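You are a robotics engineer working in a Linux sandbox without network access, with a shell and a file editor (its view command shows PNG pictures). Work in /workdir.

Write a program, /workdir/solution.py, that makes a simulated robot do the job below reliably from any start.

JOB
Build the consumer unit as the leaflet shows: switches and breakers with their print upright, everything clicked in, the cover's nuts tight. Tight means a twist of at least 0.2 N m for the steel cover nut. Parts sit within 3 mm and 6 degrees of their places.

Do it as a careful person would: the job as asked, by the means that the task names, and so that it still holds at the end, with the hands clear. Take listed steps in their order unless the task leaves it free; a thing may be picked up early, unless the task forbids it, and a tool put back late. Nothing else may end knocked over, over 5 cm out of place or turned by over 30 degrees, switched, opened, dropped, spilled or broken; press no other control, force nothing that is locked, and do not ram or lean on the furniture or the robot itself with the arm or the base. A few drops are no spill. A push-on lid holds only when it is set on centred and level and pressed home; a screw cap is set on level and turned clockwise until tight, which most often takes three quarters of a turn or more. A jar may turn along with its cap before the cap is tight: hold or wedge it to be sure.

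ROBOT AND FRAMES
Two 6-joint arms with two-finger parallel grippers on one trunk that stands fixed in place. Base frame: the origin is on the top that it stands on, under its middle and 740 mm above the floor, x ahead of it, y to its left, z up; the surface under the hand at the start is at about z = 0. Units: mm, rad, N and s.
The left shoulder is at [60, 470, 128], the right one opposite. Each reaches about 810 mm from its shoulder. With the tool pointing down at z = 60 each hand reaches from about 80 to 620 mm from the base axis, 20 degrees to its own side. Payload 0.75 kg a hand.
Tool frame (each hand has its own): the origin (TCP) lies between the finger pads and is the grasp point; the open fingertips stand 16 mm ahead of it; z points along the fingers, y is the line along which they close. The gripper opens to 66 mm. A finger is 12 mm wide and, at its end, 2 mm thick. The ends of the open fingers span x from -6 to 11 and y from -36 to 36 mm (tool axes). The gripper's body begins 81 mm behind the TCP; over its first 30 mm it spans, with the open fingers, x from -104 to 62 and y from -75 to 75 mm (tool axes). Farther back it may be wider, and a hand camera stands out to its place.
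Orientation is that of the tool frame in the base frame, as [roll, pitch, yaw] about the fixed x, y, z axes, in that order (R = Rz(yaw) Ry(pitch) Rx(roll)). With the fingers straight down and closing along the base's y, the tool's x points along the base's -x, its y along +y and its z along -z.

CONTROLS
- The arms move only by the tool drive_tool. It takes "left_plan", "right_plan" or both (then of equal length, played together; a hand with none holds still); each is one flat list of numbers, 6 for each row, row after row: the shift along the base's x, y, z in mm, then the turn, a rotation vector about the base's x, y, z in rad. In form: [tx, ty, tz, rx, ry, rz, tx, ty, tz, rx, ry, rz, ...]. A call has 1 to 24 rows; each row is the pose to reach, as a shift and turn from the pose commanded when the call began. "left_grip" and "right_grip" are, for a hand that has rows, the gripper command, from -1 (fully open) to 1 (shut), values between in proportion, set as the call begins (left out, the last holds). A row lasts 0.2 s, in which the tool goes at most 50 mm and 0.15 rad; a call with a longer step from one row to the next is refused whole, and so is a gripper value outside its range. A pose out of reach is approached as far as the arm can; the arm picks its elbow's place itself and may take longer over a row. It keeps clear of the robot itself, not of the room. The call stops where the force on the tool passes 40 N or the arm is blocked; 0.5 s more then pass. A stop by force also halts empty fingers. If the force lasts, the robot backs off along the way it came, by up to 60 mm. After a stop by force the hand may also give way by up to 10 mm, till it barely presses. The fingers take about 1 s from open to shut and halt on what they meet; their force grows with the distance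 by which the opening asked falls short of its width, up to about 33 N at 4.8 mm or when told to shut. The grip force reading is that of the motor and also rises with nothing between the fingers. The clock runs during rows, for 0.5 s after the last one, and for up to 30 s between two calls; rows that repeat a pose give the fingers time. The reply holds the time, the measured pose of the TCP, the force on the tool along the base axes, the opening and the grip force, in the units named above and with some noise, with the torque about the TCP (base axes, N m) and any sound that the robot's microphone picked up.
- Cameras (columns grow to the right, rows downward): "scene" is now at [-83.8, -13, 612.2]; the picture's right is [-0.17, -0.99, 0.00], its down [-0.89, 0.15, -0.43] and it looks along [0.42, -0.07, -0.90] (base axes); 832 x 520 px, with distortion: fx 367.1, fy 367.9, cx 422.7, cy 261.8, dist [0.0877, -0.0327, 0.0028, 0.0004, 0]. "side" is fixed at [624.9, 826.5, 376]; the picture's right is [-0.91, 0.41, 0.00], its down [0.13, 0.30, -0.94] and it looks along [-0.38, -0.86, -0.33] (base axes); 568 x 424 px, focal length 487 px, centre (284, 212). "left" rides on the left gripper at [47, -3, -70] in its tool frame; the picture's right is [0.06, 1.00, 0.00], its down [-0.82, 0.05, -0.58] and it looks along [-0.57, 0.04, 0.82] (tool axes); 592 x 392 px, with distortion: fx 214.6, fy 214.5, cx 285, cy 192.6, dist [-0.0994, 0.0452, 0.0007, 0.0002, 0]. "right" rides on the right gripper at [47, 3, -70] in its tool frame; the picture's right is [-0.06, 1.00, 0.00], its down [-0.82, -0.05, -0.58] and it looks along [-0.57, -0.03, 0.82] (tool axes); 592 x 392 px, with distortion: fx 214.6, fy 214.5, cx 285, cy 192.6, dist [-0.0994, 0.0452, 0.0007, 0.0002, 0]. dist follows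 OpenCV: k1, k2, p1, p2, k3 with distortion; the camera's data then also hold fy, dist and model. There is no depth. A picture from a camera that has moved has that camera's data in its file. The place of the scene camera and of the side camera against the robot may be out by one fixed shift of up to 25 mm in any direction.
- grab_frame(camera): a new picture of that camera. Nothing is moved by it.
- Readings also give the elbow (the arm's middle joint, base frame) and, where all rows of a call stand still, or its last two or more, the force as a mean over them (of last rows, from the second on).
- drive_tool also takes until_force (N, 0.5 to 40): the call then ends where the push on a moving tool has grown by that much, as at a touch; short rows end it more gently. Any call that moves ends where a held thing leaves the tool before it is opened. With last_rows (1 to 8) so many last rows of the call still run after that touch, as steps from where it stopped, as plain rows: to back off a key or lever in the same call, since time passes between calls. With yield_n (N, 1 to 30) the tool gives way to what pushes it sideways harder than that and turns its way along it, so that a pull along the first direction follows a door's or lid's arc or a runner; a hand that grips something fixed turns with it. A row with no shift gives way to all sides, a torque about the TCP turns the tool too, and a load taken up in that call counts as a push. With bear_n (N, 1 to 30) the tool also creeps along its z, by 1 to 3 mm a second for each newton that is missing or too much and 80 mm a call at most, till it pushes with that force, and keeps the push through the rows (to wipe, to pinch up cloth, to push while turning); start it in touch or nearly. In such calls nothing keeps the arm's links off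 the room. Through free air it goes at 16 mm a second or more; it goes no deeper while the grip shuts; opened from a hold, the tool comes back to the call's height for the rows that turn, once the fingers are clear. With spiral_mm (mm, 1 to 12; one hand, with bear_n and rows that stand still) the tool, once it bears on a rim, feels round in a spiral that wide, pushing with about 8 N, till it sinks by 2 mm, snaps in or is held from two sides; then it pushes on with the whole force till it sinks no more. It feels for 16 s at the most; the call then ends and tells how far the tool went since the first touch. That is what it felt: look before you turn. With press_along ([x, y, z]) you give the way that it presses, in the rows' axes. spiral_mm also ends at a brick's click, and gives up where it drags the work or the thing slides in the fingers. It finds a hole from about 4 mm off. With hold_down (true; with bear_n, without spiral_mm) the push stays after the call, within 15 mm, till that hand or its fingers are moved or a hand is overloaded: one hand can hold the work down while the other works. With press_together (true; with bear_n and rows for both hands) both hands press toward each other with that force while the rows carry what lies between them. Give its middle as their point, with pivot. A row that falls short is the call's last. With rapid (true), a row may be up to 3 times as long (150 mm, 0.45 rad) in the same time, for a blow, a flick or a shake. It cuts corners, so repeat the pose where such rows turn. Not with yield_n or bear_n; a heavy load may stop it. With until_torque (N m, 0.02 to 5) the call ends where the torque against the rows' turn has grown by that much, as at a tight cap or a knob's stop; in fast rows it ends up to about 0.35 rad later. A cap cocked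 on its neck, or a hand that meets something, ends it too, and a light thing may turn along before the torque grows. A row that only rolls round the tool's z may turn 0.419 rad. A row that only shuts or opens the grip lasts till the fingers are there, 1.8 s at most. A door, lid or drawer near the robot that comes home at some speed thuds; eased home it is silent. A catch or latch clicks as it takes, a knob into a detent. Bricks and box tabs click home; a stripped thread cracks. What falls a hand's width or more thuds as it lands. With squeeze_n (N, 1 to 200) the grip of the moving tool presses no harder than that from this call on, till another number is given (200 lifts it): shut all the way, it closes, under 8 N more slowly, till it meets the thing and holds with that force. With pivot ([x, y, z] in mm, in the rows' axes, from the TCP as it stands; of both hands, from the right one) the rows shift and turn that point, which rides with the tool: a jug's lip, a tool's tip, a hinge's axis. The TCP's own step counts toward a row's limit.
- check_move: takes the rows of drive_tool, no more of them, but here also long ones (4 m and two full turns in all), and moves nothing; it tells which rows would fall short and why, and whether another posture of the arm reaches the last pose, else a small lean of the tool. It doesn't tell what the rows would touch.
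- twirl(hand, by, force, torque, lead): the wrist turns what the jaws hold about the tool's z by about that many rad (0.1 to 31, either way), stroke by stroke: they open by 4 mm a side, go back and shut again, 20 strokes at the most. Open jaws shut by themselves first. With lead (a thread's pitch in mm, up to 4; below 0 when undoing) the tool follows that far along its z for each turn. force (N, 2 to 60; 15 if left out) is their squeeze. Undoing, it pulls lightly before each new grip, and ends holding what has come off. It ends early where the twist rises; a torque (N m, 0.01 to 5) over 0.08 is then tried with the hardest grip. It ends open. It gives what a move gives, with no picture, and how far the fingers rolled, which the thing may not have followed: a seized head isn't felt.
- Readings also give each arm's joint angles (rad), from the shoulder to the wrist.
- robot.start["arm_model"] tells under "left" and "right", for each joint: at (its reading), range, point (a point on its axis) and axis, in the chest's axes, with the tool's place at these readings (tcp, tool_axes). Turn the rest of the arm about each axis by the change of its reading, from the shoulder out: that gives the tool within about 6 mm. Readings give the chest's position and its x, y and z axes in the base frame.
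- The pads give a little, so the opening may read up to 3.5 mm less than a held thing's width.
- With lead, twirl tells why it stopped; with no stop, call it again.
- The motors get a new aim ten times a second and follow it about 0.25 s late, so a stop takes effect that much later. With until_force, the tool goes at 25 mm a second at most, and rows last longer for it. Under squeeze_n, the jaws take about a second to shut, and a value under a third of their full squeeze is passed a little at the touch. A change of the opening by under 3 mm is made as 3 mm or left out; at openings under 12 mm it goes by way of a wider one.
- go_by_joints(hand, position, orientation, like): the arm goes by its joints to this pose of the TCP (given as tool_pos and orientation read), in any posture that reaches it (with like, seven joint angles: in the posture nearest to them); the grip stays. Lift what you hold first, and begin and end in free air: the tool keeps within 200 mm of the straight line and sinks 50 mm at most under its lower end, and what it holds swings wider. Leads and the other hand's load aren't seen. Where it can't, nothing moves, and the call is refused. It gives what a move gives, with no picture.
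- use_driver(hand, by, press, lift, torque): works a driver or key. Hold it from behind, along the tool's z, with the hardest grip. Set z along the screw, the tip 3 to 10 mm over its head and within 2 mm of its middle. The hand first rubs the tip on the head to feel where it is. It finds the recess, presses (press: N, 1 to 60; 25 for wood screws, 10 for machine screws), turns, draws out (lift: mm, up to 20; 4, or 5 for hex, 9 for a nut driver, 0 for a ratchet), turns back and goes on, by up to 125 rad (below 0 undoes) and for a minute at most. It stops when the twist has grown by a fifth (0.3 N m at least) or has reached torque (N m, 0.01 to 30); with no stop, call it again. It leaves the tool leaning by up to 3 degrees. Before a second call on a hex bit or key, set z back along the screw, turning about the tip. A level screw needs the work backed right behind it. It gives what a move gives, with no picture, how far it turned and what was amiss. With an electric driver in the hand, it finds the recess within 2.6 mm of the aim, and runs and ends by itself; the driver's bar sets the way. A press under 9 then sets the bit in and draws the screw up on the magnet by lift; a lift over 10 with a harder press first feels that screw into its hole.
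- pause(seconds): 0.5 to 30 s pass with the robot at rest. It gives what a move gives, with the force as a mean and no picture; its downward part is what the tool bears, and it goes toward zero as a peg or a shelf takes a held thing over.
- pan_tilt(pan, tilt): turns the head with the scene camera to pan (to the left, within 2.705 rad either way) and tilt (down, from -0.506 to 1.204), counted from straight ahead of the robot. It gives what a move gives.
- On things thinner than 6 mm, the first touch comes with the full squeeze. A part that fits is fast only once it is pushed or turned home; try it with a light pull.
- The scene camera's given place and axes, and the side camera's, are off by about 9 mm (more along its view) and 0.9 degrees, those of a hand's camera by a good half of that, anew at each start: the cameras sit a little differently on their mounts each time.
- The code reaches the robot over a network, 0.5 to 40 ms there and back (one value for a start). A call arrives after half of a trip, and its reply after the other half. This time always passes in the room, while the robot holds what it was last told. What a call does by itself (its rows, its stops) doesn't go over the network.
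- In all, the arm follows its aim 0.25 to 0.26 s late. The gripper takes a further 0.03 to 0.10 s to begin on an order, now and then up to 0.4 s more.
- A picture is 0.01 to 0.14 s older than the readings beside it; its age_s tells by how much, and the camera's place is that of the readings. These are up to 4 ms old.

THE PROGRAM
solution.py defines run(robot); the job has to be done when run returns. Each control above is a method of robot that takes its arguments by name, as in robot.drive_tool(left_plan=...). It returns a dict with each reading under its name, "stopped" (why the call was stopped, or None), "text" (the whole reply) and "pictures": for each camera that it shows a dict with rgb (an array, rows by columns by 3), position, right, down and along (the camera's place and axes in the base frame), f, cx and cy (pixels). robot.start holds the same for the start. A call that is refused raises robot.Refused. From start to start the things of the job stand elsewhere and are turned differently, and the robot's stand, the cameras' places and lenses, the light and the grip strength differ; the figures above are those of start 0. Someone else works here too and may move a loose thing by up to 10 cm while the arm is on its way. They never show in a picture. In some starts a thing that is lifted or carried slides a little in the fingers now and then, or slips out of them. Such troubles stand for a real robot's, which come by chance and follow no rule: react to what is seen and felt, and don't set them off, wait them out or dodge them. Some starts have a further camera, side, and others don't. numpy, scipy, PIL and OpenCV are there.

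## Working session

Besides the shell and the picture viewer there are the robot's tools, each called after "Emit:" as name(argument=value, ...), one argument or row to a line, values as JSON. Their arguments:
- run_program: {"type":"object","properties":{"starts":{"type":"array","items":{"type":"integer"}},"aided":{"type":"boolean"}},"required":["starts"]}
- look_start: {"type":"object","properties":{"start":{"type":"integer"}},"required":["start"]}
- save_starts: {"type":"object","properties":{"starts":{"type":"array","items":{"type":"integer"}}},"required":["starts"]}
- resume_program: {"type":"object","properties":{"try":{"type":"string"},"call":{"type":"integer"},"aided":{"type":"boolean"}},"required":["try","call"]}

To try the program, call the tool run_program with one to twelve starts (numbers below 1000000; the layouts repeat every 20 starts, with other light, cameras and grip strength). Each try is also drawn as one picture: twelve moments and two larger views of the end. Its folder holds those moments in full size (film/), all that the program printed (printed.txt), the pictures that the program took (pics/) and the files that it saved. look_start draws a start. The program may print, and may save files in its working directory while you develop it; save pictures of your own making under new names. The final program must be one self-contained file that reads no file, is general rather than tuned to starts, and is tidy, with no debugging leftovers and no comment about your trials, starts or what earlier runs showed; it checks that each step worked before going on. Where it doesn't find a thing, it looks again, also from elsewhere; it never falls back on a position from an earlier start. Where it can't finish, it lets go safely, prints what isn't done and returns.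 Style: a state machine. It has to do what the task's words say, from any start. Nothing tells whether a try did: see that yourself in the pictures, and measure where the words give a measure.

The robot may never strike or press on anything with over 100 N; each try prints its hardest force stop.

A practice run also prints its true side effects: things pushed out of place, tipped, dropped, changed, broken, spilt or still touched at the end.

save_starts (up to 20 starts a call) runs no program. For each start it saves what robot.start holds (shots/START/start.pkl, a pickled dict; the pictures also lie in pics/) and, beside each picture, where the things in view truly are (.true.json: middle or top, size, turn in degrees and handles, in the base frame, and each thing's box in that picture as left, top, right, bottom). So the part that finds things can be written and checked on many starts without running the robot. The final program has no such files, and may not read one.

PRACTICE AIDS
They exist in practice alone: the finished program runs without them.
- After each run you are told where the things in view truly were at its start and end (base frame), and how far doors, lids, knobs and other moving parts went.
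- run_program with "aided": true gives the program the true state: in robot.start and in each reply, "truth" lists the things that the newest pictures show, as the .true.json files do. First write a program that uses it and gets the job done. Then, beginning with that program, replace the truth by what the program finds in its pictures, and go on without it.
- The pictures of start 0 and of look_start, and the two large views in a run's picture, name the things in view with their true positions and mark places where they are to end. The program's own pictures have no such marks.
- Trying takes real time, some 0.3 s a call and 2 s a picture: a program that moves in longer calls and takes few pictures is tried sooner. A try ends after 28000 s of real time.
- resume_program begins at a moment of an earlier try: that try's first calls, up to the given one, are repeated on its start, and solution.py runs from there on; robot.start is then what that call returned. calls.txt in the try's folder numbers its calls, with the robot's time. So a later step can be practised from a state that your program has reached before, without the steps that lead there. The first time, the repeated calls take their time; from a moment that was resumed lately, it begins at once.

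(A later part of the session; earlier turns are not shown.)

```bash
cd /workdir; cat src/c2_parts.py src/c3_kinds.py src/e_belief.py
```

```text
# ---------------------------------------------------------------- the parts, z up from their undersides

MAT_TOP = 9.0
FLOOR = 4.3
BAR_SEATS = {'orange': (15.7, -41.9, 62), 'green': (54.9, 55.9, 40), 'blue': (-54.9, 55.9, 40)}
HOLES = ((-108, -52), (108, -52))
STUDS = ((-122, 0), (122, 0))


def bench_solids():
    """The mat, and the leaflet that leans on its stand."""
    c, s = math.cos(radians(60)), math.sin(radians(60))
    sheet = [(122 + a * c + b * s, 3 + a * s - b * c) for a in (0, 300) for b in (0, 3)]
    return [box((-428, 428), (-204, 324), (-0.2, 0), 'mat'), box((-428, 428), (-204, 324), (-MAT_TOP, -0.2), 'wood'),
            slab((-210, 210), sheet, 'white')]


def base_solids():
    solids = [box((-140, 140), (-80, 80), (0, FLOOR), 'white'),
              box((-107.4, 107.4), (-16.75, 16.75), (FLOOR, 23.5), 'white'),
              box((-107.4, 107.4), (-16.75, 16.75), (23.5, 23.9), 'rail')]
    stop = ((99.6, 23.9), (107, 23.9), (107, 40), (102.6, 40), (99.6, 36.8))
    wall = ((0, FLOOR), (4, FLOOR), (4, 11.6), (1.8, 11.6), (0, 9.2))
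    for s, stud, hole in zip(SIDES, STUDS, HOLES):
        solids += [box((-140, 140), (s * 80, s * 76.8), (0, 15.3), 'white'),
                   box((s * 140, s * 136.8), (-80, 80), (0, 15.3), 'white'),
                   (np.array([(s * x, y, z) for x, z in stop for y in (-15, 15)]), 'grey'),
                   lathe(*stud, [(7.1, FLOOR), (7.1, 63.5)], 'white'),
                   lathe(*stud, [(2.95, 63.5), (2.95, 83.3), (1.8, 85)], 'steel', 12),
                   lathe(*hole, [(10.6, FLOOR), (10.6, FLOOR + 0.3)], 'black', 16),
                   *ring(*hole, [(10.4, FLOOR), (14.3, FLOOR), (14.3, 10.4), (10.4, 10.4)], 'white')]
    for colour, (x, y, half) in BAR_SEATS.items():
        solids.append(box((x - half, x + half), (y - 4.9, y + 4.9), (FLOOR, FLOOR + 0.3), colour))
        for s in SIDES:
            solids.append((np.array([(x + s * (half + 0.5 + a), y + b * 10.6, z) for a, z in wall for b in SIDES]), 'white'))
            solids += [slab((x + s * (half + 0.5), x + s * (half - 10.2)), [(y + b * (6.6 + a), z) for a, z in wall],
                            'white') for b in SIDES]
    return solids


def module_solids(colour, poles):
    """A breaker or switch with its print toward +y; with no colour, the blanking module."""
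    half, body = 9 * poles - 0.35, 'white' if colour else 'grey'
    foot = ((18, 5.7), (41, 5.7), (18, 2.3), (19.8, 0), (41, 0))
    solids = [box((-half, half), (-41, 41), (5.7, 44), body),
              box((0.4 - half, half - 0.4), (-22.4, 22.4), (44, 66.2), body),
              *(slab((-half, half), [(s * y, z) for y, z in foot], body) for s in SIDES)]
    if colour:
        solids += [box((0.5 - half, half - 0.5), (-20.8, 4.2), (66.2, 66.4), colour),
                   box((3.3 - half, half - 3.3), (-14.6, -7.1), (66.2, 74.1), colour)]
        for s, x in itertools.product(SIDES, 18 * np.arange(poles) - 9 * (poles - 1)):
            solids += [lathe(x, s * 32.1, [(4.1, 44), (4.1, 44.3)], 'steel', 10),
                       box((x - 3.7, x + 3.7), (s * 41, s * 41.2), (21.8, 30.7), 'black')]
    return solids


def bar_solids(colour):
    return [box((-40, 40), (-6, 6), (0, 15), colour), box((-36.3, 36.3), (-4.2, 4.2), (15, 24), 'brass'),
            *(lathe(9.2 * (i - 3.5), 0, [(2.5, 24), (2.5, 25.3)], 'steel', 8) for i in range(8))]


def busbar_solids():
    return [box((-62, 62), (-6, 6), (0, 13), 'orange'),
            *(box((x - 2.7, x + 2.7), (-3.6, 3.6), (13, 14), 'copper') for x in range(-54, 55, 18))]


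def grommet_solids():
    return [lathe(0, 0, [(8.5, 0), (10, 1.5), (10, 6)], 'black'), lathe(0, 0, [(14, 6), (14, 17)], 'black', 24),
            lathe(0, 0, [(10.3, 17), (7.1, 21)], 'black')]


def nut_solids():
    return [lathe(0, 0, [(13.1, 0), (13.1, 11)], 'steel', 24), lathe(0, 0, [(3.4, -0.1), (3.4, 11.1)], 'black', 10)]


def cover_solids():
    handle = ((30, 3, 54), (27, 6, 54), (30, 3, 65), (27, 6, 65), (27, 3, 68), (27, 3, 51))
    solids = []
    for s, stud in zip(SIDES, STUDS):
        solids += [box((-140, 140), (s * 23.8, s * 80), (49, 51), 'white'),
                   box((s * 100.3, s * 140), (-23.8, 23.8), (49, 51), 'white'),
                   box((-140, 140), (s * 77, s * 80), (0, 49), 'white'),
                   box((s * 137, s * 140), (-77, 77), (0, 49), 'white'),
                   (np.array([(a * x, s * 52 + b * y, z) for a in SIDES for b in SIDES for x, y, z in handle]), 'grey'),
                   lathe(*stud, [(3.75, 51), (3.75, 51.1)], 'black', 12)]
    return solids


X, Y, Z = np.eye(3)
Grip = collections.namedtuple('Grip', 'tool width seating')


def grips(point, closing, outward, leans, width, seats=False, rise=0, sink=0, tip=TIP):
    """Grips with the fingertips at a point, the hand leaning about the line that it closes along.

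    A leaning hand holds the part farther out by up to rise, and reaches past the point by up to sink.
    """
    found = []
    for lean, flip in itertools.product(leans, SIDES):
        z, y = -rot(closing * radians(lean)) @ outward, flip * closing
        R = np.column_stack([np.cross(y, z), y, z])
        at = point + (outward * rise + z * sink) * abs(math.sin(radians(lean)))
        found.append(Grip(pose(R, at - R @ tip), width, (lean / 30) ** 2 if seats and abs(lean) <= 45 else np.inf))
    return found


def module_grips(poles):
    """Across the nose, which seats it; across its height and across its width, to move it."""
    found = grips((0, 0, 50.5), Y, Z, range(-90, 91, 15), 44.8, True, 7)
    for x, y in itertools.product(SIDES, SIDES):
        found += grips((0, 31 * y, 22), Z, x * X, (-30, 0, 30), 44)
    for lean in range(0, 360, 45):
        outward = rot_x(radians(lean)) @ Z
        found += grips(np.array([0, 0, 28]) + 11 * outward, X, outward, [0], 18 * poles - 0.7)
    return found


def bar_grips(height, hold):
    """Across the middle, which seats it; across one end, to hand it over."""
    return grips((0, 0, hold), Y, Z, range(-45, 46, 15), 12, True, 1.5) \
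        + grips((29, 0, 7), Y, Z, range(30, 181, 30), 12) + grips((-29, 0, 7), Y, Z, range(-180, -29, 30), 12) \
        + [grip for s in SIDES
           for grip in grips((28 * s, 0, height / 2), Z, X * s, (-90, -75, -60, -45, 45, 60, 75, 90), height)]


class Kind:
    """What the parts of one sort share: their shape, how they lie, and how they are held.

    ups and rare_ups are the directions that point up as they lie. same lists the turns that leave
    them the same. entry is the height over the seat at which they first meet what guides them in.
    """

    def __init__(self, name, shape, ups, rare_ups=(), halves=(), round_=False, grips=(), entry=0):
        self.name, self.shape, self.round, self.grips, self.entry = name, shape, round_, grips, entry
        self.halves = [np.eye(3)] + [rot(axis * pi) for axis in halves]
        self.same = np.array([pose(R, shape.middle - R @ shape.middle) for half in self.halves
                              for R in turns(np.arange(24 if round_ else 1) * pi / 12, 2) @ half])
        self.blocks = blocks_of(shape.solids)
        self.beads = thinned(shape.edge[shape.sharp], 2 + shape.radius / 12)
        stances = []
        for i, up in enumerate([*ups, *rare_ups]):
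            rest = rot_between(up, UP) if up[2] >= 0 else rot_x(pi)
            period = next(n for n in (1, 15, 30) if self.turn_between(rot_z(n * pi / 15) @ rest, rest) < 0.01)
            stances += [(rot_z(n * pi / 15) @ rest, i >= len(ups)) for n in range(period)]
        self.stances, self.rare = map(np.array, zip(*stances))
        self.heights = self.stances[:, 2] @ shape.middle - (self.stances[:, 2] @ shape.hull.T).min(1)

    def turn_between(self, A, B):
        """The least turn that makes two orientations look the same."""
        if self.round:
            return min(math.acos(np.clip(A[:, 2] @ B @ half[:, 2], -1, 1)) for half in self.halves)
        return min(math.acos(np.clip((np.sum(A * (B @ half)) - 1) / 2, -1, 1)) for half in self.halves)

    def resting(self, R, middle, ground):
        """The pose with this orientation that has its middle over a point and touches the ground."""
        return pose(R, (*(middle[:2] - (R @ self.shape.middle)[:2]), ground - (self.shape.hull @ R[2]).min()))


def module(name, colour, poles):
    lying = [X, -X]
    return Kind(name, Shape(module_solids(colour, poles), 1.0), [Z] + lying * (poles - 1),
                lying * (2 - poles) + [Y, -Y], grips=module_grips(poles), entry=5)


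def terminal_bar(name, colour):
    return Kind(name, Shape(bar_solids(colour), 0.8), [Z, Y], [-Z], [Z], grips=bar_grips(25, 9), entry=7.3)


BENCH = Kind('bench', Shape(bench_solids(), 3.0), [Z])
BASE = Kind('base', Shape(base_solids(), lines=[((x, -16, 23.9), (x, 16, 23.9)) for x in range(-81, 82, 18)]), [Z])
COVER = Kind('cover', Shape(cover_solids(), 1.5), [Z], halves=[Z], entry=29,
             grips=grips((0, -52, 56), Y, Z, range(-45, 46, 15), 12, True, 4))
GROMMET = Kind('grommet', Shape(grommet_solids(), 0.6), [Z, X], [-Z, unit(X + Z)], round_=True, entry=6,
               grips=grips((0, 0, 11), Y, Z, range(0, 181, 15), 28, True, 1.5, 2.5))
NUT = Kind('nut', Shape(nut_solids(), 0.6), [Z], [X], [X], True, entry=18.7,
           grips=grips((0, 0, 5), Y, Z, [0], 26.2, True, tip=TIP * Z)
           + grips((0, 0, 5.5), Y, Z, range(15, 91, 15), 26.2, False, 1.5, 2))
BUSBAR = Kind('busbar', Shape(busbar_solids(), 0.8), [Z], [Y, -Z], [Z], grips=bar_grips(14, 6), entry=7.3)
EARTH_BAR, NEUTRAL_BAR = terminal_bar('earth bar', 'green'), terminal_bar('neutral bar', 'blue')
MAIN_SWITCH, TRIP_SWITCH = module('main switch', 'red', 2), module('trip switch', 'black', 2)
YELLOW, BLUE, GREEN = (module(f'{colour} breaker', colour, 1) for colour in ('yellow', 'blue', 'green'))
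BLANK = Kind('blanking module', Shape(module_solids(None, 1), 1.0), [Z, X], [Y, -Z], [Z],
             grips=module_grips(1), entry=21)
BARS = (BUSBAR, EARTH_BAR, NEUTRAL_BAR)
MODULES = (MAIN_SWITCH, TRIP_SWITCH, YELLOW, BLUE, GREEN, BLANK)
# Kinds that are searched for together, and those that differ by the colour of their levers alone.
FAMILIES = ((BASE,), (COVER,), MODULES, (BUSBAR,), (EARTH_BAR,), (NEUTRAL_BAR,), (GROMMET, NUT))
TWINS = {kind: twins for twins in (MODULES[:2], MODULES[2:5]) for kind in twins}

# The leaflet's steps: a kind of part, and its seat in the base.
STEPS = [(kind, pose(None, seat)) for kind, seat in (
    *((GROMMET, (*hole, FLOOR + 0.1)) for hole in HOLES),
    *((kind, (*seat[:2], FLOOR)) for kind, seat in zip(BARS, BAR_SEATS.values())),
    *((kind, (x, 0, 19)) for kind, x in ((MAIN_SWITCH, -81), (TRIP_SWITCH, -45), (YELLOW, -18), (YELLOW, 0), (BLUE, 18),
                                         (BLUE, 36), (GREEN, 54), (GREEN, 72), (BLANK, 90))),
    (COVER, (0, 0, 15.3)),
    *((NUT, (*stud, 66.3)) for stud in STUDS))]


# ---------------------------------------------------------------- what is believed about the poses

class Belief:
    """A Kalman filter over the errors of everything that is only estimated."""

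    def __init__(self):
        self.covariance, self.owners = np.zeros((0, 0)), []

    def enrol(self, owner, size):
        owner.belief, owner.slots = self, slice(len(self.covariance), len(self.covariance) + size)
        self.covariance = np.pad(self.covariance, (0, size))
        self.owners.append(owner)

    def fade(self, owner, kept, added):
        """Keeps a share of an owner's error and adds a new one with the given covariance."""
        self.covariance[owner.slots] *= kept
        self.covariance[:, owner.slots] *= kept
        self.covariance[owner.slots, owner.slots] += added

    def update(self, slopes, information, pull):
        across = self.covariance @ slopes.T
        gain = across @ np.linalg.inv(np.eye(len(slopes)) + information @ slopes @ across)
        self.covariance -= gain @ information @ across.T
        self.covariance = (self.covariance + self.covariance.T) / 2
        step = gain @ pull
        for owner in self.owners:
            owner.correct(step[owner.slots])


def lever(arm, R=np.eye(3)):
    """Carries a shift and turn, given in the axes R, over to a point at the end of an arm."""
    return np.block([[R, -skew(arm) @ R], [np.zeros((3, 3)), R]])


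class Frame:
    """Something with an estimated pose against its parent, or against the robot's base."""

    def __init__(self, belief, local, doubt, parent=None):
        belief.enrol(self, 6)
        self.put(local, doubt, parent)

    def put(self, local, doubt, parent=None):
        self.local, self.parent = local, parent
        self.belief.fade(self, 0, doubt)

    def loosen(self, doubt):
        self.belief.fade(self, 1, doubt)

    def correct(self, step):
        self.local = nudged(self.local, step)

    @property
    def pose(self):
        return self.parent.pose @ self.local if self.parent else self.local

    def slopes(self, point):
        """How a point that rides on this frame shifts and turns with each of the belief's errors."""
        slopes = self.parent.slopes(point) if self.parent else np.zeros((6, len(self.belief.covariance)))
        slopes[:, self.slots] += lever(point - self.pose[:3, 3], self.parent.pose[:3, :3] if self.parent else np.eye(3))
        return slopes


class Linkage:
    """An arm whose joints truly stand off their readings, by a fixed amount and with their load."""

    def __init__(self, belief, side):
        belief.enrol(self, 12)
        belief.fade(self, 0, np.diag(np.array([12, 8, 12, 35, 15, 25, 0, 1, 2, 15, 15, 0]) / 1000) ** 2)
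        self.side, self.errors = side, np.zeros(12)
        self.read(LOWEST)

    def read(self, q):
        self.q, self.loads = q, Posture(self.side, q).loads()
        self.correct(0)

    def correct(self, step):
        self.errors += step
        self.posture = Posture(self.side, self.q + self.offsets(self.loads))
        self.pose = self.posture.tool

    def offsets(self, loads):
        return self.errors[:6] + self.errors[6:] * loads

    def slopes(self, point):
        slopes, jacobian = np.zeros((6, len(self.belief.covariance))), self.posture.jacobian(point)
        slopes[:, self.slots] = np.hstack([jacobian, jacobian * self.loads])
        return slopes


class Thing(Frame):
    """A part: loose, held by a hand's tool, or seated in the base."""

    def __init__(self, belief, kind, local, doubt):
        super().__init__(belief, local, doubt)
        self.kind, self.inspected = kind, False

    @property
    def middle(self):
        return apply(self.pose, self.kind.shape.middle)
```

```bash
cd /workdir; cat src/d_vision.py
```

```text
# ---------------------------------------------------------------- fitting models to pictures

class Picture:
    """A picture freed of its lens distortion and colour cast."""

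    lens_maps = {}

    def __init__(self, shot, gains=(1, 1, 1)):
        self.height, self.width = shot['rgb'].shape[:2]
        self.f, self.centre = float(shot['f']), np.float32([shot['cx'], shot['cy']])
        self.given = pose(np.array([shot['right'], shot['down'], shot['along']]).T, shot['position'])
        self.given[:3, :3] = Rotation.from_matrix(self.given[:3, :3]).as_matrix()
        lens = (self.f, shot.get('fy', self.f), *self.centre, *shot.get('dist', [0] * 5))
        if lens not in self.lens_maps:
            f, fy, cx, cy = lens[:4]
            u, v = cv2.initUndistortRectifyMap(
                np.array([[f, 0, cx], [0, fy, cy], [0, 0, 1]]), np.array(lens[4:], float), None,
                np.array([[f, 0, cx], [0, f, cy], [0, 0, 1]]), (self.width, self.height), cv2.CV_32FC1)
            valid = (u > 2) & (v > 2) & (u < self.width - 3) & (v < self.height - 3)
            self.lens_maps[lens] = u, v, np.pad(valid[3:-3, 3:-3], 3)
        u, v, self.valid = self.lens_maps[lens]
        flat = cv2.remap(shot['rgb'].astype(np.float32), u, v, cv2.INTER_CUBIC, borderMode=cv2.BORDER_REPLICATE)
        self.rgb = np.maximum(cv2.GaussianBlur(flat, (0, 0), 0.6), 0) * np.float32(gains)
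        self.maps = {}

    def covered(self, solids, margin):
        """The pixels that convex solids, given by their corners in the camera's frame, cover."""
        mask = np.zeros(self.valid.shape, np.uint8)
        for corners in solids:
            ahead, behind = corners[corners[:, 2] >= 5], corners[corners[:, 2] < 5]
            if len(ahead):
                cuts = ahead[:, None] + (behind - ahead[:, None]) * (5 - ahead[:, None, 2:]) / (behind - ahead[:, None])[..., 2:]
                pixels = np.round(self.project(np.vstack([ahead, *cuts])) * 4).astype(np.int32)
                cv2.fillConvexPoly(mask, cv2.convexHull(pixels), 1, cv2.LINE_8, 2)
        return cv2.dilate(mask, np.ones((2 * margin + 1,) * 2, np.uint8)).astype(bool)

    def blank_out(self, mask):
        self.valid = self.valid & ~mask

    def index(self, pixels):
        """Where pixels lie in the flattened picture; those outside it fall on its border."""
        return np.clip(pixels[..., 1] + 0.5, 0, self.height - 1).astype(np.int32) * self.width \
            + np.clip(pixels[..., 0] + 0.5, 0, self.width - 1).astype(np.int32)

    def usable(self, pixels):
        return self.valid.ravel()[self.index(pixels)]

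    def suits(self, materials):
        """How well each pixel suits each material: a row a material, filled for those named."""
        if 'tint' not in self.maps:
            self.maps['tint'] = tints(self.rgb.reshape(-1, 3))
            self.maps['suits'] = np.zeros((len(LOOKS) + 1, self.width * self.height), np.float16)
        for material in set(np.unique(materials)) - {NOTHING} - set(self.maps):
            self.maps['suits'][material] = self.maps[material] = likeness(self.maps['tint'], material)
        return self.maps['suits']

    def evidence(self, material):
        """How much each pixel speaks for a material."""
        if ('evidence', material) not in self.maps:
            self.maps['evidence', material] = evidence(tints(self.rgb.reshape(-1, 3)), material).astype(np.float16)
        return self.maps['evidence', material]

    def edges(self, scale):
        """Edge strength by doubled direction, smeared over about that many pixels."""
        if 'tensor' not in self.maps:
            du, dv = (cv2.Sobel(self.rgb, -1, *d, scale=1 / 8) for d in ((1, 0), (0, 1)))
            uu, vv, uv = (du * du).sum(2), (dv * dv).sum(2), (du * dv).sum(2)
            self.maps['tensor'] = np.dstack([uu - vv, 2 * uv]) / (uu + vv + 9 ** 2)[..., None]
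        if ('edges', scale) not in self.maps:
            smeared = cv2.GaussianBlur(self.maps['tensor'] * self.valid[..., None], (0, 0), scale * 0.7)
            smeared *= 1 + 0.4 * scale
            self.maps['edges', scale] = (smeared / np.maximum(1, norm(smeared, axis=2))[..., None]).reshape(-1, 2)
        return self.maps['edges', scale]

    def project(self, points):
        return points[..., :2] / np.maximum(points[..., 2:], 1e-3) * self.f + self.centre

    def rays(self, pixels):
        flat = (np.asarray(pixels, float) - self.centre) / self.f
        return unit(np.concatenate([flat, np.ones_like(flat[..., :1])], -1))

    def shows(self, points):
        return (points[..., 2] > 15) & self.usable(self.project(points))

    def colours(self, pixels):
        pixels = np.asarray(pixels, np.float32)
        if not len(pixels):
            return np.zeros((*pixels.shape[:-1], 3))
        grid = pixels.reshape(len(pixels), -1, 2)
        found = cv2.remap(self.rgb, grid, None, cv2.INTER_LINEAR, borderMode=cv2.BORDER_REPLICATE)
        return found.reshape(*pixels.shape[:-1], 3)


def tints(rgb):
    logs = np.log(rgb + 15)
    return logs[..., 0] - logs[..., 1], logs[..., 2] - logs[..., 1], np.maximum(
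        np.maximum(rgb[..., 0], rgb[..., 1]), rgb[..., 2])


def likeness(tint, material):
    """How well colours suit a material, from 0 to 1."""
    red, blue, bright = tint
    want_red, want_blue, stray, dimmest, brightest, _ = np.moveaxis(LOOKS[material], -1, 0)
    off = ((red - want_red) ** 2 + (blue - want_blue) ** 2) / (2.2 * stray) ** 2
    off = off + (np.maximum(np.maximum(dimmest - bright, bright - brightest), 0) / 20) ** 2
    return 1 / (1 + off ** 2)


def evidence(tint, material):
    """How much colours speak for a material and against the bare ground; below zero if they don't."""
    own, bare = likeness(tint, material), np.maximum(likeness(tint, MATERIAL['mat']), likeness(tint, MATERIAL['wood']))
    return LOOKS[material, 5] * own * (1 - bare) - (1 - own) * (0.7 + bare)


class Outline:
    """The points of a shape's edges that a camera should see, and what lies on either side."""

    def __init__(self, picture, shape, T, others, spacing=3.0, most=450):
        eye = -T[:3, :3].T @ T[:3, 3]
        sight = eye - shape.edge
        left, right = (shape.left * sight).sum(1) > 0, (shape.right * sight).sum(1) > 0
        which = np.flatnonzero((left != right) | (left & shape.sharp))
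        points = apply(T, shape.edge[which])
        step = picture.project(points + shape.run[which] @ T[:3, :3].T) - picture.project(points)
        share = norm(step, axis=1) * picture.shows(points) / spacing
        chance = np.zeros(len(sight))
        chance[which] = np.minimum(1, share * min(1, 2.5 * most / (np.minimum(share, 1).sum() + 1)))
        keep = shape.edge_lot[which] < chance[which]
        which, points = which[keep], points[keep]
        normal = unit(step[keep])[:, ::-1] * (1, -1)
        placed = [(shape, T), *others]
        keep = cast(placed, unit(points))[0] > norm(points, axis=1) - 0.4
        which, points, normal = which[keep], points[keep], normal[keep]
        pixels = picture.project(points)
        depth, paint, facing = cast(placed, picture.rays(np.vstack([pixels - 0.7 * normal, pixels + 0.7 * normal])))
        depth, paint, facing = np.minimum(depth, 1e4).reshape(2, -1), paint.reshape(2, -1), facing.reshape(2, -1, 3)
        distance = norm(points, axis=1)
        broken = (depth.max(0) > distance + 2 + 5 * distance / picture.f) | ((facing[0] * facing[1]).sum(1) < 0.85)
        keep = ((paint[0] != paint[1]) | broken | shape.drawn[which]) \
            & (depth.min(0) > distance - 2 - 5 * distance / picture.f)
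        self.which, self.points = which[keep], shape.edge[which[keep]]
        self.pixels, self.normal, self.paint = pixels[keep], normal[keep], paint[:, keep]
        self.length = norm(np.cross(shape.run[self.which], unit(sight[self.which])), axis=1) / chance[self.which]
        self.drawn = shape.drawn[self.which]
        self.weight = np.where((self.paint[0] != self.paint[1]) | self.drawn, 1.0, 0.35)

    def __len__(self):
        return len(self.points)

    def profile(self, picture, reach):
        """How much it looks like the expected edge at each whole step across it, and the gradient."""
        steps = np.arange(-reach - 3, reach + 4)
        across = self.pixels[:, None] + steps[:, None] * self.normal[:, None]
        aside = self.normal[:, None, ::-1] * (1, -1)
        colours = (picture.colours(across - aside) + picture.colours(across) + picture.colours(across + aside)) / 3
        gradient = norm(colours[:, 4:-2] - colours[:, 2:-4], axis=2) / 2
        darker = ((colours[:, 5:-1] + colours[:, 1:-5]) / 2 - colours[:, 3:-3]).mean(2)
        gradient[self.drawn] = np.maximum(darker[self.drawn], 0)
        tint = tints(colours)
        suits = []
        for side, part in ((0, np.s_[:, 1:-5]), (1, np.s_[:, 5:-1])):
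            own, other, seen = self.paint[side][:, None], self.paint[1 - side][:, None], [t[part] for t in tint]
            suits.append(0.2 + 0.8 * np.where(own == NOTHING, 1 - 0.6 * likeness(seen, other), likeness(seen, own)))
        return gradient ** 2 / (gradient ** 2 + 7 ** 2) * suits[0] * suits[1] * picture.usable(across[:, 3:-3]), gradient

    def candidates(self, picture, reach, count=3):
        """The likeliest places of each edge point across the edge, and their scores."""
        score, gradient = self.profile(picture, reach + 1)
        before, here, after = gradient[:, :-2], gradient[:, 1:-1], gradient[:, 2:]
        score = np.where((here >= before) & (here > after), score[:, 1:-1], 0)
        offset = np.arange(-reach, reach + 1) + np.clip(
            (after - before) / (2 * np.maximum(2 * here - before - after, 1e-3)), -0.5, 0.5)
        best = np.argsort(-score, axis=1)[:, :count]
        return np.take_along_axis(offset, best, 1), np.take_along_axis(score, best, 1)

    def slopes(self, picture, T):
        """The points' offsets across their edges at the pose T, and how these change as T is nudged."""
        arm = self.points @ T[:3, :3].T
        points = arm + T[:3, 3]
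        flat = points[:, :2] / points[:, 2:]
        by_shift = np.column_stack([self.normal, -(self.normal * flat).sum(1)]) * (picture.f / points[:, 2:])
        offset = ((flat * picture.f + picture.centre - self.pixels) * self.normal).sum(1)
        return offset, np.hstack([by_shift, np.cross(arm, by_shift)])


def search(picture, shape, guess, covariance, others):
    """The pose, among those that the covariance allows, whose outline lies best on the picture's edges."""
    outline = Outline(picture, shape, guess, others, 4.0, 70)
    if len(outline) < 8:
        return guess
    slopes = outline.slopes(picture, guess)[1]
    doubt = math.sqrt(np.median(((slopes @ covariance) * slopes).sum(1)))
    if doubt < 1.2:
        return guess
    draw, root = np.random.default_rng(1), np.linalg.cholesky(covariance)
    arm, normal = outline.points @ guess[:3, :3].T, outline.normal
    by_step = np.vstack([np.tile(np.eye(3), len(arm)), np.cross(np.eye(3)[:, None], arm).reshape(3, -1)])
    doubled = np.column_stack([normal[:, 0] ** 2 - normal[:, 1] ** 2, 2 * normal[:, 0] * normal[:, 1]])
    suits, paint = picture.suits(outline.paint), outline.paint
    worth = outline.weight * rarity(slopes, outline.weight, np.linalg.inv(covariance))
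    best, jitter = np.zeros((1, 6)), 1.2
    for scale in [s for s in (12, 8, 5, 3, 2) if s < doubt * 0.7] + [1.5, 1.5]:
        tries = np.vstack([best, np.repeat(best, 600 // len(best), 0) + draw.normal(size=(600, 6)) * jitter])
        pixels = picture.project(arm + guess[:3, 3] + (tries @ root.T @ by_step).reshape(len(tries), -1, 3))
        at = picture.index(pixels)
        score = np.maximum((picture.edges(scale)[at] * doubled).sum(2), 0)
        for side in (0, 1):
            beside = picture.index(pixels + (2 * side - 1) * (1 + 0.6 * scale) * normal)
            score *= 0.3 + 0.7 * np.where(paint[side] == NOTHING, 1 - 0.6 * suits[paint[1 - side], beside],
                                          suits[paint[side], beside])
        score = np.where(picture.valid.ravel()[at], score, 0.1) @ worth / worth.sum()
        best = tries[np.argsort(0.002 * (tries ** 2).sum(1) - score)[:30]]
        jitter = min(jitter * 0.55, 0.8 * scale / doubt)
    return nudged(guess, root @ best[0])


class Fit:
    """A shape's pose in a camera's frame, refined from a guess with the given covariance."""

    def __init__(self, picture, shape, guess, covariance, others=(), reaches=(9, 3)):
        self.shape, self.pose = shape, search(picture, shape, guess, covariance, others)
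        self.prior = np.linalg.inv(covariance)
        for reach in reaches:
            outline = self.outline = Outline(picture, shape, self.pose, others, most=450 if reach < 5 else 250)
            if len(outline) < 8:
                self.information, self.pull, self.hits = np.zeros((6, 6)), np.zeros(6), np.zeros(len(outline))
                self.match = self.support = 0.0
                return
            self.places, self.scores = outline.candidates(picture, reach)
            self.slopes, self.back = outline.slopes(picture, self.pose)[1], difference(guess, self.pose)
            self.trust = outline.weight * min(1.0, 60 / outline.weight.sum()) / 0.5 ** 2
            self.worth = outline.weight * rarity(self.slopes, self.trust, self.prior)
            step = self.settle(np.zeros(6), (3, 2, 1.4, 1) if reach > 4 else (1.6, 1.2, 0.9, 0.8))
            while reach > 4:
                best = max([step] + [self.settle(leap, (1.4, 1)) for leap in self.leaps(step)], key=self.merit)
                if self.merit(best) < self.merit(step) + 0.004:
                    break
                step = best
            self.information, pull = self.equations(step, 0.8)
            self.pose, self.pull = nudged(self.pose, step), pull - self.information @ step
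            self.hits = self.hitting(step)
            self.support, self.match = float(self.hits @ outline.weight), self.hits @ self.worth / self.worth.sum()

    def hitting(self, steps):
        miss = self.places - (steps @ self.slopes.T)[..., None]
        return np.minimum(1, (self.scores / (1 + miss ** 2 / 4) ** 2).max(-1) / 0.35)

    def merit(self, steps):
        off = steps - self.back
        return self.hitting(steps) @ self.worth / self.worth.sum() - 0.002 * ((off @ self.prior) * off).sum(-1)

    def equations(self, step, width):
        belief = self.scores * np.exp(-0.5 * ((self.places - (self.slopes @ step)[:, None]) / width) ** 2)
        weight = belief / (belief.sum(1, keepdims=True) + 0.08) * self.trust[:, None]
        return self.slopes.T @ (self.slopes * weight.sum(1)[:, None]), self.slopes.T @ (weight * self.places).sum(1)

    def settle(self, step, widths):
        for width in widths:
            information, pull = self.equations(step, width)
            step = np.linalg.solve(information + self.prior, pull + self.prior @ self.back)
        return step

    def leaps(self, step):
        """The best few steps that put a stray point on an edge and disturb the others least."""
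        miss = self.places - (self.slopes @ step)[:, None]
        point, place = np.nonzero((self.scores > 0.15) & (self.hitting(step) < 0.5)[:, None])
        ways = self.slopes[point] @ np.linalg.inv(self.equations(step, 1)[0] + self.prior)
        give = (ways * self.slopes[point]).sum(1)
        leaps = (step + ways * (miss[point, place] / give)[:, None])[np.argsort(miss[point, place] ** 2 / give)[:80]]
        return leaps[np.argsort(-self.merit(leaps))[:3]]


def rarity(slopes, weight, prior):
    """How much each edge point tells that the others don't, about 1 on average."""
    leverage = ((slopes @ np.linalg.inv(slopes.T @ (slopes * weight[:, None]) + prior)) * slopes).sum(1)
    return np.clip((leverage / leverage.mean()) ** 0.7, 0.4, 3)


class Surface:
    """Points of a shape's faces that a camera should see, each with the area that it stands for."""

    def __init__(self, picture, shape, T, others, lowest=-np.inf):
        facing = (shape.face_normal * unit(-T[:3, :3].T @ T[:3, 3] - shape.face)).sum(1)
        every = np.flatnonzero((facing > 0.1) & (shape.face[:, 2] > lowest))
        which = every[:250]
        paint, points = shape.face_paint[which], apply(T, shape.face[which])
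        area = facing[which] * shape.face_area * np.bincount(shape.face_paint[every])[paint] / np.bincount(paint)[paint]
        own = cast([(shape, T)], unit(points))[0] > norm(points, axis=1) - 0.4
        keep = own & picture.shows(points) & (cast(others, unit(points))[0] > norm(points, axis=1) - 0.4)
        self.paint, self.area = paint[keep], area[keep]
        self.share = self.area.sum() / (area[own].sum() + 1e-9)
        self.colours = picture.colours(picture.project(points))[keep]
        self.match = likeness(tints(self.colours), self.paint) @ self.area / (self.area.sum() + 1e-9)
        self.evidence = evidence(tints(self.colours), self.paint) @ self.area


def spread(shift, turn):
    """A pose's covariance from its standard deviations, in mm and in degrees."""
    return np.diag(np.concatenate([np.ones(3) * shift, np.radians(np.ones(3) * turn)]) ** 2)


def find_fingers(picture, opening, guess):
    """The tool's pose in its own camera's frame, from where the fingers show."""
    first = Fit(picture, fingers(opening), guess, spread((5, 5, 9), 0.5))
    return Fit(picture, fingers(opening), pose(guess[:3, :3], first.pose[:3, 3]), spread(1, 0.5))
```

```bash
cd /workdir; cat src/f_view.py
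```

```text
# ---------------------------------------------------------------- looking

TABLE = np.array([(85, -540), (670, 540)])


def on_table(points):
    return ((points[..., :2] > TABLE[0]) & (points[..., :2] < TABLE[1])).all(-1)


class Camera(Frame):
    def __init__(self, belief, name, local, doubt, parent=None):
        super().__init__(belief, local, doubt, parent)
        self.name, self.gains = name, np.ones(3)

    def balance(self, colours):
        """Sets the gains so that the bright, nearly grey ones among these colours come out grey."""
        for width in (0.22, 0.1):
            red, blue, bright = tints(colours)
            grey = colours[(np.hypot(red, blue) < width) & (bright > 110) & (bright < 235)]
            if len(grey) > 20:
                change = np.median(grey[:, 1:2] / grey, axis=0)
                self.gains, colours = self.gains * change, colours * change


class Scene:
    """The things that are known, and the ground under them."""

    def __init__(self):
        self.belief, self.things, self.bench = Belief(), [], None

    @property
    def base(self):
        return next((thing for thing in self.things if thing.kind is BASE), None)

    def ground(self, points):
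        points = np.asarray(points, float)[..., :2]
        if not self.bench:
            return np.zeros(points.shape[:-1])
        local = (points - self.bench.pose[:2, 3]) @ self.bench.pose[:2, :2]
        return MAT_TOP * ((local > BENCH.shape.low[:2]) & (local < BENCH.shape.high[:2])).all(-1)

    def laid(self, kind, R, middle, shift, turn):
        """Where a part comes to rest over a point, and the doubt about that, which is more on the mat's edge."""
        T = kind.resting(R, middle, 0)
        if kind in (BENCH, BASE):
            return shifted(T, UP * MAT_TOP * (kind is BASE)), spread((shift, shift, 0.3), (0.1, 0.1, turn))
        hull = apply(T, kind.shape.hull)
        feet = hull[hull[:, 2] < MAT_TOP - 1]
        under = self.ground(feet + 4 * unit(feet - feet.mean(0)))
        if np.ptp(under) == 0:
            return shifted(T, UP * under[0]), spread((shift, shift, 0.4), (0.4, 0.4, turn))
        tilt = min(12, 450 / np.ptp(feet[:, :2], axis=0).min())
        return shifted(T, UP * (under.mean() + self.ground(middle)) / 2), spread((shift, shift, 4), (tilt, tilt, turn))

    def loose(self):
        return [thing for thing in self.things if not thing.parent and thing.kind not in (BENCH, BASE)]

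    def missing(self, kind):
        """How many parts of a kind the leaflet has that are not known."""
        wanted = 1 if kind in (BENCH, BASE) else sum(step[0] is kind for step in STEPS)
        return wanted - sum(thing.kind is kind for thing in self.things)


class Sighting:
    """A kind of part, fitted to a picture from a guess at its pose, and how well it suits the picture."""

    def __init__(self, view, kind, guess, doubt, others, or_twin=False):
        eye, picture = view.camera.pose, view.picture
        into = lever(np.zeros(3), eye[:3, :3].T)
        fit = Fit(picture, kind.shape, inverse(eye) @ guess, into @ doubt @ into.T + spread(0.2, 0.1), others)
        if or_twin and kind in TWINS:
            kind = max(TWINS[kind], key=lambda twin: Surface(picture, twin.shape, fit.pose, others, 66.1).evidence)
        self.kind, self.fit, self.pose = kind, fit, eye @ fit.pose
        self.surface = Surface(picture, kind.shape, fit.pose, others)
        self.good = fit.match > 0.65 and self.surface.match > 0.6 and fit.support > 10
        self.merit = self.surface.evidence + 8 * (fit.hits - 0.6) @ (fit.outline.length * fit.outline.weight)


class Guesses:
    """A kind's stances over spots on the ground, scored by how much of the free picture they explain."""

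    def __init__(self, view, kind, spots, pitch, free, rare):
        shape, picture = kind.shape, view.picture
        self.picture, self.kind, self.into = picture, kind, inverse(view.camera.pose)
        turned = (self.into[:3, :3] @ kind.stances).transpose(0, 2, 1)
        paint, edges = shape.face_paint[:80], np.flatnonzero(shape.sharp & ~shape.drawn)
        self.area = np.float32(shape.face_area * np.bincount(shape.face_paint)[paint] / np.bincount(paint)[paint])
        materials, self.layer = np.unique(paint, return_inverse=True)
        self.worth = np.array([picture.evidence(material) for material in materials])
        self.face, self.normal = (np.float32(v[:80] @ turned) for v in (shape.face - shape.middle, shape.face_normal))
        edges = edges[np.argsort(shape.edge_lot[edges])[:110]]
        self.edge, self.run, self.left, self.right = (np.float32(v[edges] @ turned) for v in (
            shape.edge - shape.middle, unit(shape.run), shape.left, shape.right))

        spots = np.column_stack([spots, view.scene.ground(spots)])
        around = spots[:, None] + np.vstack([np.eye(3)[:2], -np.eye(3)[:2], [0, 0, 0]]) * shape.radius / 3
        around = apply(self.into, around + UP * kind.heights.mean())
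        at = picture.index(picture.project(around))
        likely = ((self.worth[np.bincount(self.layer).argmax(), at] > 0.3) & free[at]).sum(1) >= 3
        distance = np.median(norm(around[likely], axis=2)) if likely.any() else 1000
        self.edges = picture.edges(int(np.clip(0.8 * pitch * picture.f / distance, 2, 12)))
        stances = np.flatnonzero(rare | ~kind.rare)
        self.stance = np.tile(stances, likely.sum())
        self.middle = np.repeat(spots[likely], len(stances), 0) + kind.heights[self.stance, None] * UP
        self.score = np.zeros(len(self.stance))
        for count, least in ((16, 0.1), (48, 0.3)):
            self.keep(self.by_colour(np.arange(len(self.score)), free, count)[1] > least)
        self.rescore(np.arange(len(self.score)), free)

    def keep(self, which):
        self.stance, self.middle, self.score = self.stance[which], self.middle[which], self.score[which]

    def batches(self, rows):
        for i in range(0, len(rows), 1000):
            middle = np.float32(apply(self.into, self.middle[rows[i:i + 1000]]))
            yield slice(i, i + 1000), self.stance[rows[i:i + 1000]], middle[:, None], -unit(middle)[..., None]

    def by_colour(self, rows, free, count=80):
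        """The evidence of the faces, and that for each square mm of them."""
        score, whole = np.zeros((2, len(rows)))
        for part, stance, middle, sight in self.batches(rows):
            area = np.maximum((self.normal[stance, :count] @ sight)[..., 0], 0) * self.area[:count]
            at = self.picture.index(self.picture.project(middle + self.face[stance, :count]))
            score[part], whole[part] = (self.worth[self.layer[:count], at] * free[at] * area).sum(1), area.sum(1)
        return score, score / (whole + 1)

    def by_edges(self, rows, free):
        """The share of the edges that show."""
        share = np.zeros(len(rows))
        for part, stance, middle, sight in self.batches(rows):
            left, right = ((normal[stance] @ sight)[..., 0] > 0 for normal in (self.left, self.right))
            points, run = middle + self.edge[stance], self.run[stance]
            u, v = (run[..., i] - run[..., 2] * points[..., i] / np.maximum(points[..., 2], 1) for i in (0, 1))
            at = self.picture.index(self.picture.project(points))
            weight, edges = ((left != right) + np.float32(0.3) * (left & right)) * np.hypot(u, v), self.edges[at]
            hits = np.maximum((edges[..., 0] * (v * v - u * u) - edges[..., 1] * 2 * u * v) / (u * u + v * v + 1e-6), 0)
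            share[part] = (np.where(free[at], hits, 0.25) * weight).sum(1) / (weight.sum(1) + 1e-6)
        return share

    def rescore(self, rows, free):
        colour, density = self.by_colour(rows, free)
        self.score[rows] = 0
        rows, colour = rows[density > 0.3], colour[density > 0.3]
        self.score[rows] = colour * np.maximum(self.by_edges(rows, free) - 0.15, 0) ** 1.5
        self.keep(self.score > 0)

    def take(self, place, reach):
        """Takes the guesses near a place out, and yields the best of those that differ."""
        near = norm(self.middle[:, :2] - place[:2], axis=1) < reach
        rows, chosen = np.flatnonzero(near), []
        for row in rows[np.argsort(-self.score[rows])][:150]:
            R, middle = self.kind.stances[self.stance[row]], self.middle[row]
            if all(norm(middle - at) > 0.7 * reach or self.kind.turn_between(R, other) > 0.45 for other, at in chosen):
                chosen.append((R, middle))
                yield self.score[row] * 0.93 ** len(chosen), self.kind, R, middle
        self.keep(~near)


class View:
    """One picture, and what it tells about the scene. robot lists the shapes of the arms with their poses."""

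    def __init__(self, scene, camera, shot, robot):
        self.scene, self.camera, self.shot = scene, camera, shot
        self.picture = Picture(shot, camera.gains)
        self.robot = [(shape, inverse(camera.pose) @ T) for shape, T in robot]

    def placed(self, without=None):
        into = inverse(self.camera.pose)
        return self.robot + [(thing.kind.shape, into @ thing.pose) for thing in self.scene.things
                             if thing is not without and thing.kind is not BENCH]

    def slopes(self, frame, point):
        return (frame.slopes(point) if frame else 0) - self.camera.slopes(point)

    def doubt(self, frame, point):
        slopes = self.slopes(frame, point)
        return slopes @ self.scene.belief.covariance @ slopes.T

    def sight(self, thing):
        return Sighting(self, thing.kind, thing.pose, self.doubt(thing, thing.pose[:3, 3]), self.placed(thing))

    def take(self, thing, fit):
        """Lets a fit of a thing correct the belief."""
        eye, distance = self.camera.pose, norm(fit.pose[:3, 3])
        floor = spread(0.1 + 0.0006 * distance, 0.1 + 5 / fit.shape.radius)
        floor[:3, :3] += np.outer(fit.pose[:3, 3], fit.pose[:3, 3]) * (0.002 + 0.1 / fit.shape.radius) ** 2
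        softer = np.linalg.inv(np.eye(6) + fit.information @ floor)
        pull = fit.pull + fit.information @ difference(fit.pose, inverse(eye) @ thing.pose)
        slopes = lever(np.zeros(3), eye[:3, :3].T) @ self.slopes(thing, thing.pose[:3, 3])
        self.scene.belief.update(slopes, softer @ fit.information, softer @ pull)

    def track(self, thing):
        """Corrects the belief by a thing where it is expected, and tells whether it showed there."""
        sighting = self.sight(thing)
        if sighting.good:
            self.take(thing, sighting.fit)
        return sighting.good

    def on_ground(self, pixels):
        """Where the rays through pixels meet the table; far off for those that don't."""
        rays, eye = self.picture.rays(pixels) @ self.camera.pose[:3, :3].T, self.camera.pose[:3, 3]
        return eye[:2] + rays[..., :2] * eye[2] / np.maximum(-rays[..., 2:], 1e-3)

    def over_table(self):
        """Every third pixel of those that show the table or what lies on it."""
        pixels = np.mgrid[:self.picture.width:3, :self.picture.height:3].reshape(2, -1).T
        return pixels[on_table(self.on_ground(pixels)) & self.picture.usable(pixels)]

    def find_bench(self):
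        picture, pixels = self.picture, self.over_table()
        blue = picture.suits([MATERIAL['mat']])[MATERIAL['mat']].reshape(picture.valid.shape) > 0.5
        pixels = pixels[cv2.erode(blue.astype(np.uint8), np.ones((5, 5))).ravel()[picture.index(pixels)] > 0]
        if len(pixels) < 200:
            return None
        middle, size, angle = cv2.minAreaRect(np.float32(self.on_ground(pixels)))
        R = rot_z((radians(angle) + pi / 2 * (size[0] < size[1])) % pi - pi)
        guess = pose(R, np.array([*middle, MAT_TOP]) - R[:, 1] * BENCH.shape.middle[1])
        sighting = Sighting(self, BENCH, guess, spread((15, 15, 1), (0.1, 0.1, 2)) + self.doubt(None, guess[:3, 3]), [])
        return sighting if sighting.fit.match > 0.55 else None

    def free(self, without):
        """The pixels that neither the robot nor a known thing covers."""
        placed = self.placed(without) + [(BENCH.shape, inverse(self.camera.pose) @ self.scene.bench.pose)]
        solids = [apply(T, corners) for shape, T in placed for corners, material in shape.solids
                  if material not in ('mat', 'wood')]
        return (self.picture.valid & ~self.picture.covered(solids, 1)).ravel()

    def find(self, kinds, centre, radius, without=None, rare=False, patience=4):
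        """Yields the best sighting at each place near a point where something unexplained looks like these kinds."""
        scene, size = self.scene, kinds[0].shape.radius
        pitch, reach = max(4.0, size / 11), 8 + 0.3 * size
        spots = np.mgrid[-radius:radius:pitch, -radius:radius:pitch].reshape(2, -1).T
        spots = spots[(norm(spots, axis=1) <= radius) & on_table(spots + centre[:2])] + centre[:2]
        free = self.free(without)
        lists = [Guesses(self, kind, spots, pitch, free, rare) for kind in kinds]
        while patience and any(len(guesses.score) for guesses in lists):
            first = max(lists, key=lambda guesses: guesses.score.max(initial=0))
            place = first.middle[first.score.argmax()]
            tries = sorted((guess for guesses in lists for guess in guesses.take(place, reach)), key=lambda t: -t[0])
            sightings, others = [], self.placed(without)
            for score, kind, R, middle in tries[:8]:
                if score > 0.3 * tries[0][0]:
                    guess, doubt = scene.laid(kind, R, middle, pitch, 8)
                    doubt += self.doubt(scene.bench, guess[:3, 3])
                    sightings.append(Sighting(self, kind, guess, doubt, others, or_twin=True))
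            best = max(sightings, key=lambda sighting: sighting.merit)
            best.rivals = sightings
            if not best.good:
                patience -= 1
                continue
            yield best
            free = self.free(without)
            for guesses in lists:
                guesses.rescore(np.flatnonzero(norm(guesses.middle - place, axis=1) < 170), free)

    def adopt(self, sighting, thing=None):
        """Makes a sighting a new loose thing, or the new state of a known one."""
        scene, kind = self.scene, sighting.kind
        up = sighting.pose[:3, :3] @ max(kind.stances[:, 2], key=lambda up: up @ sighting.pose[2, :3])
        local, doubt = scene.laid(kind, rot_between(up, UP) @ sighting.pose[:3, :3],
                                  apply(sighting.pose, kind.shape.middle), 50, 20)
        askew = max(0.0, math.acos(min(up[2], 1)) - radians(3))
        doubt += spread((0, 0, askew * kind.shape.radius), math.degrees(askew))
        if thing is None:
            thing = Thing(scene.belief, kind, local, doubt)
            scene.things.append(thing)
        thing.kind = kind
        thing.put(local, doubt)
        self.take(thing, sighting.fit)
        return thing

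    def find_again(self, thing, radius):
        """Looks afresh at what lies near a thing's place, and tells whether it is there."""
        kinds = (GROMMET, NUT) if thing.kind.round else (thing.kind,)
        sighting = next(self.find(kinds, thing.middle, radius, thing, True, 2), None)
        return sighting is not None and bool(self.adopt(sighting, thing))

    def take_stock(self, centre, radius, rare):
        """Adopts the missing parts that show near a point."""
        for family in FAMILIES:
            if sum(map(self.scene.missing, family)) > 0:
                for sighting in self.find(family, centre, radius, rare=rare):
                    self.adopt(sighting)
                    if sum(map(self.scene.missing, family)) <= 0:
                        break
```

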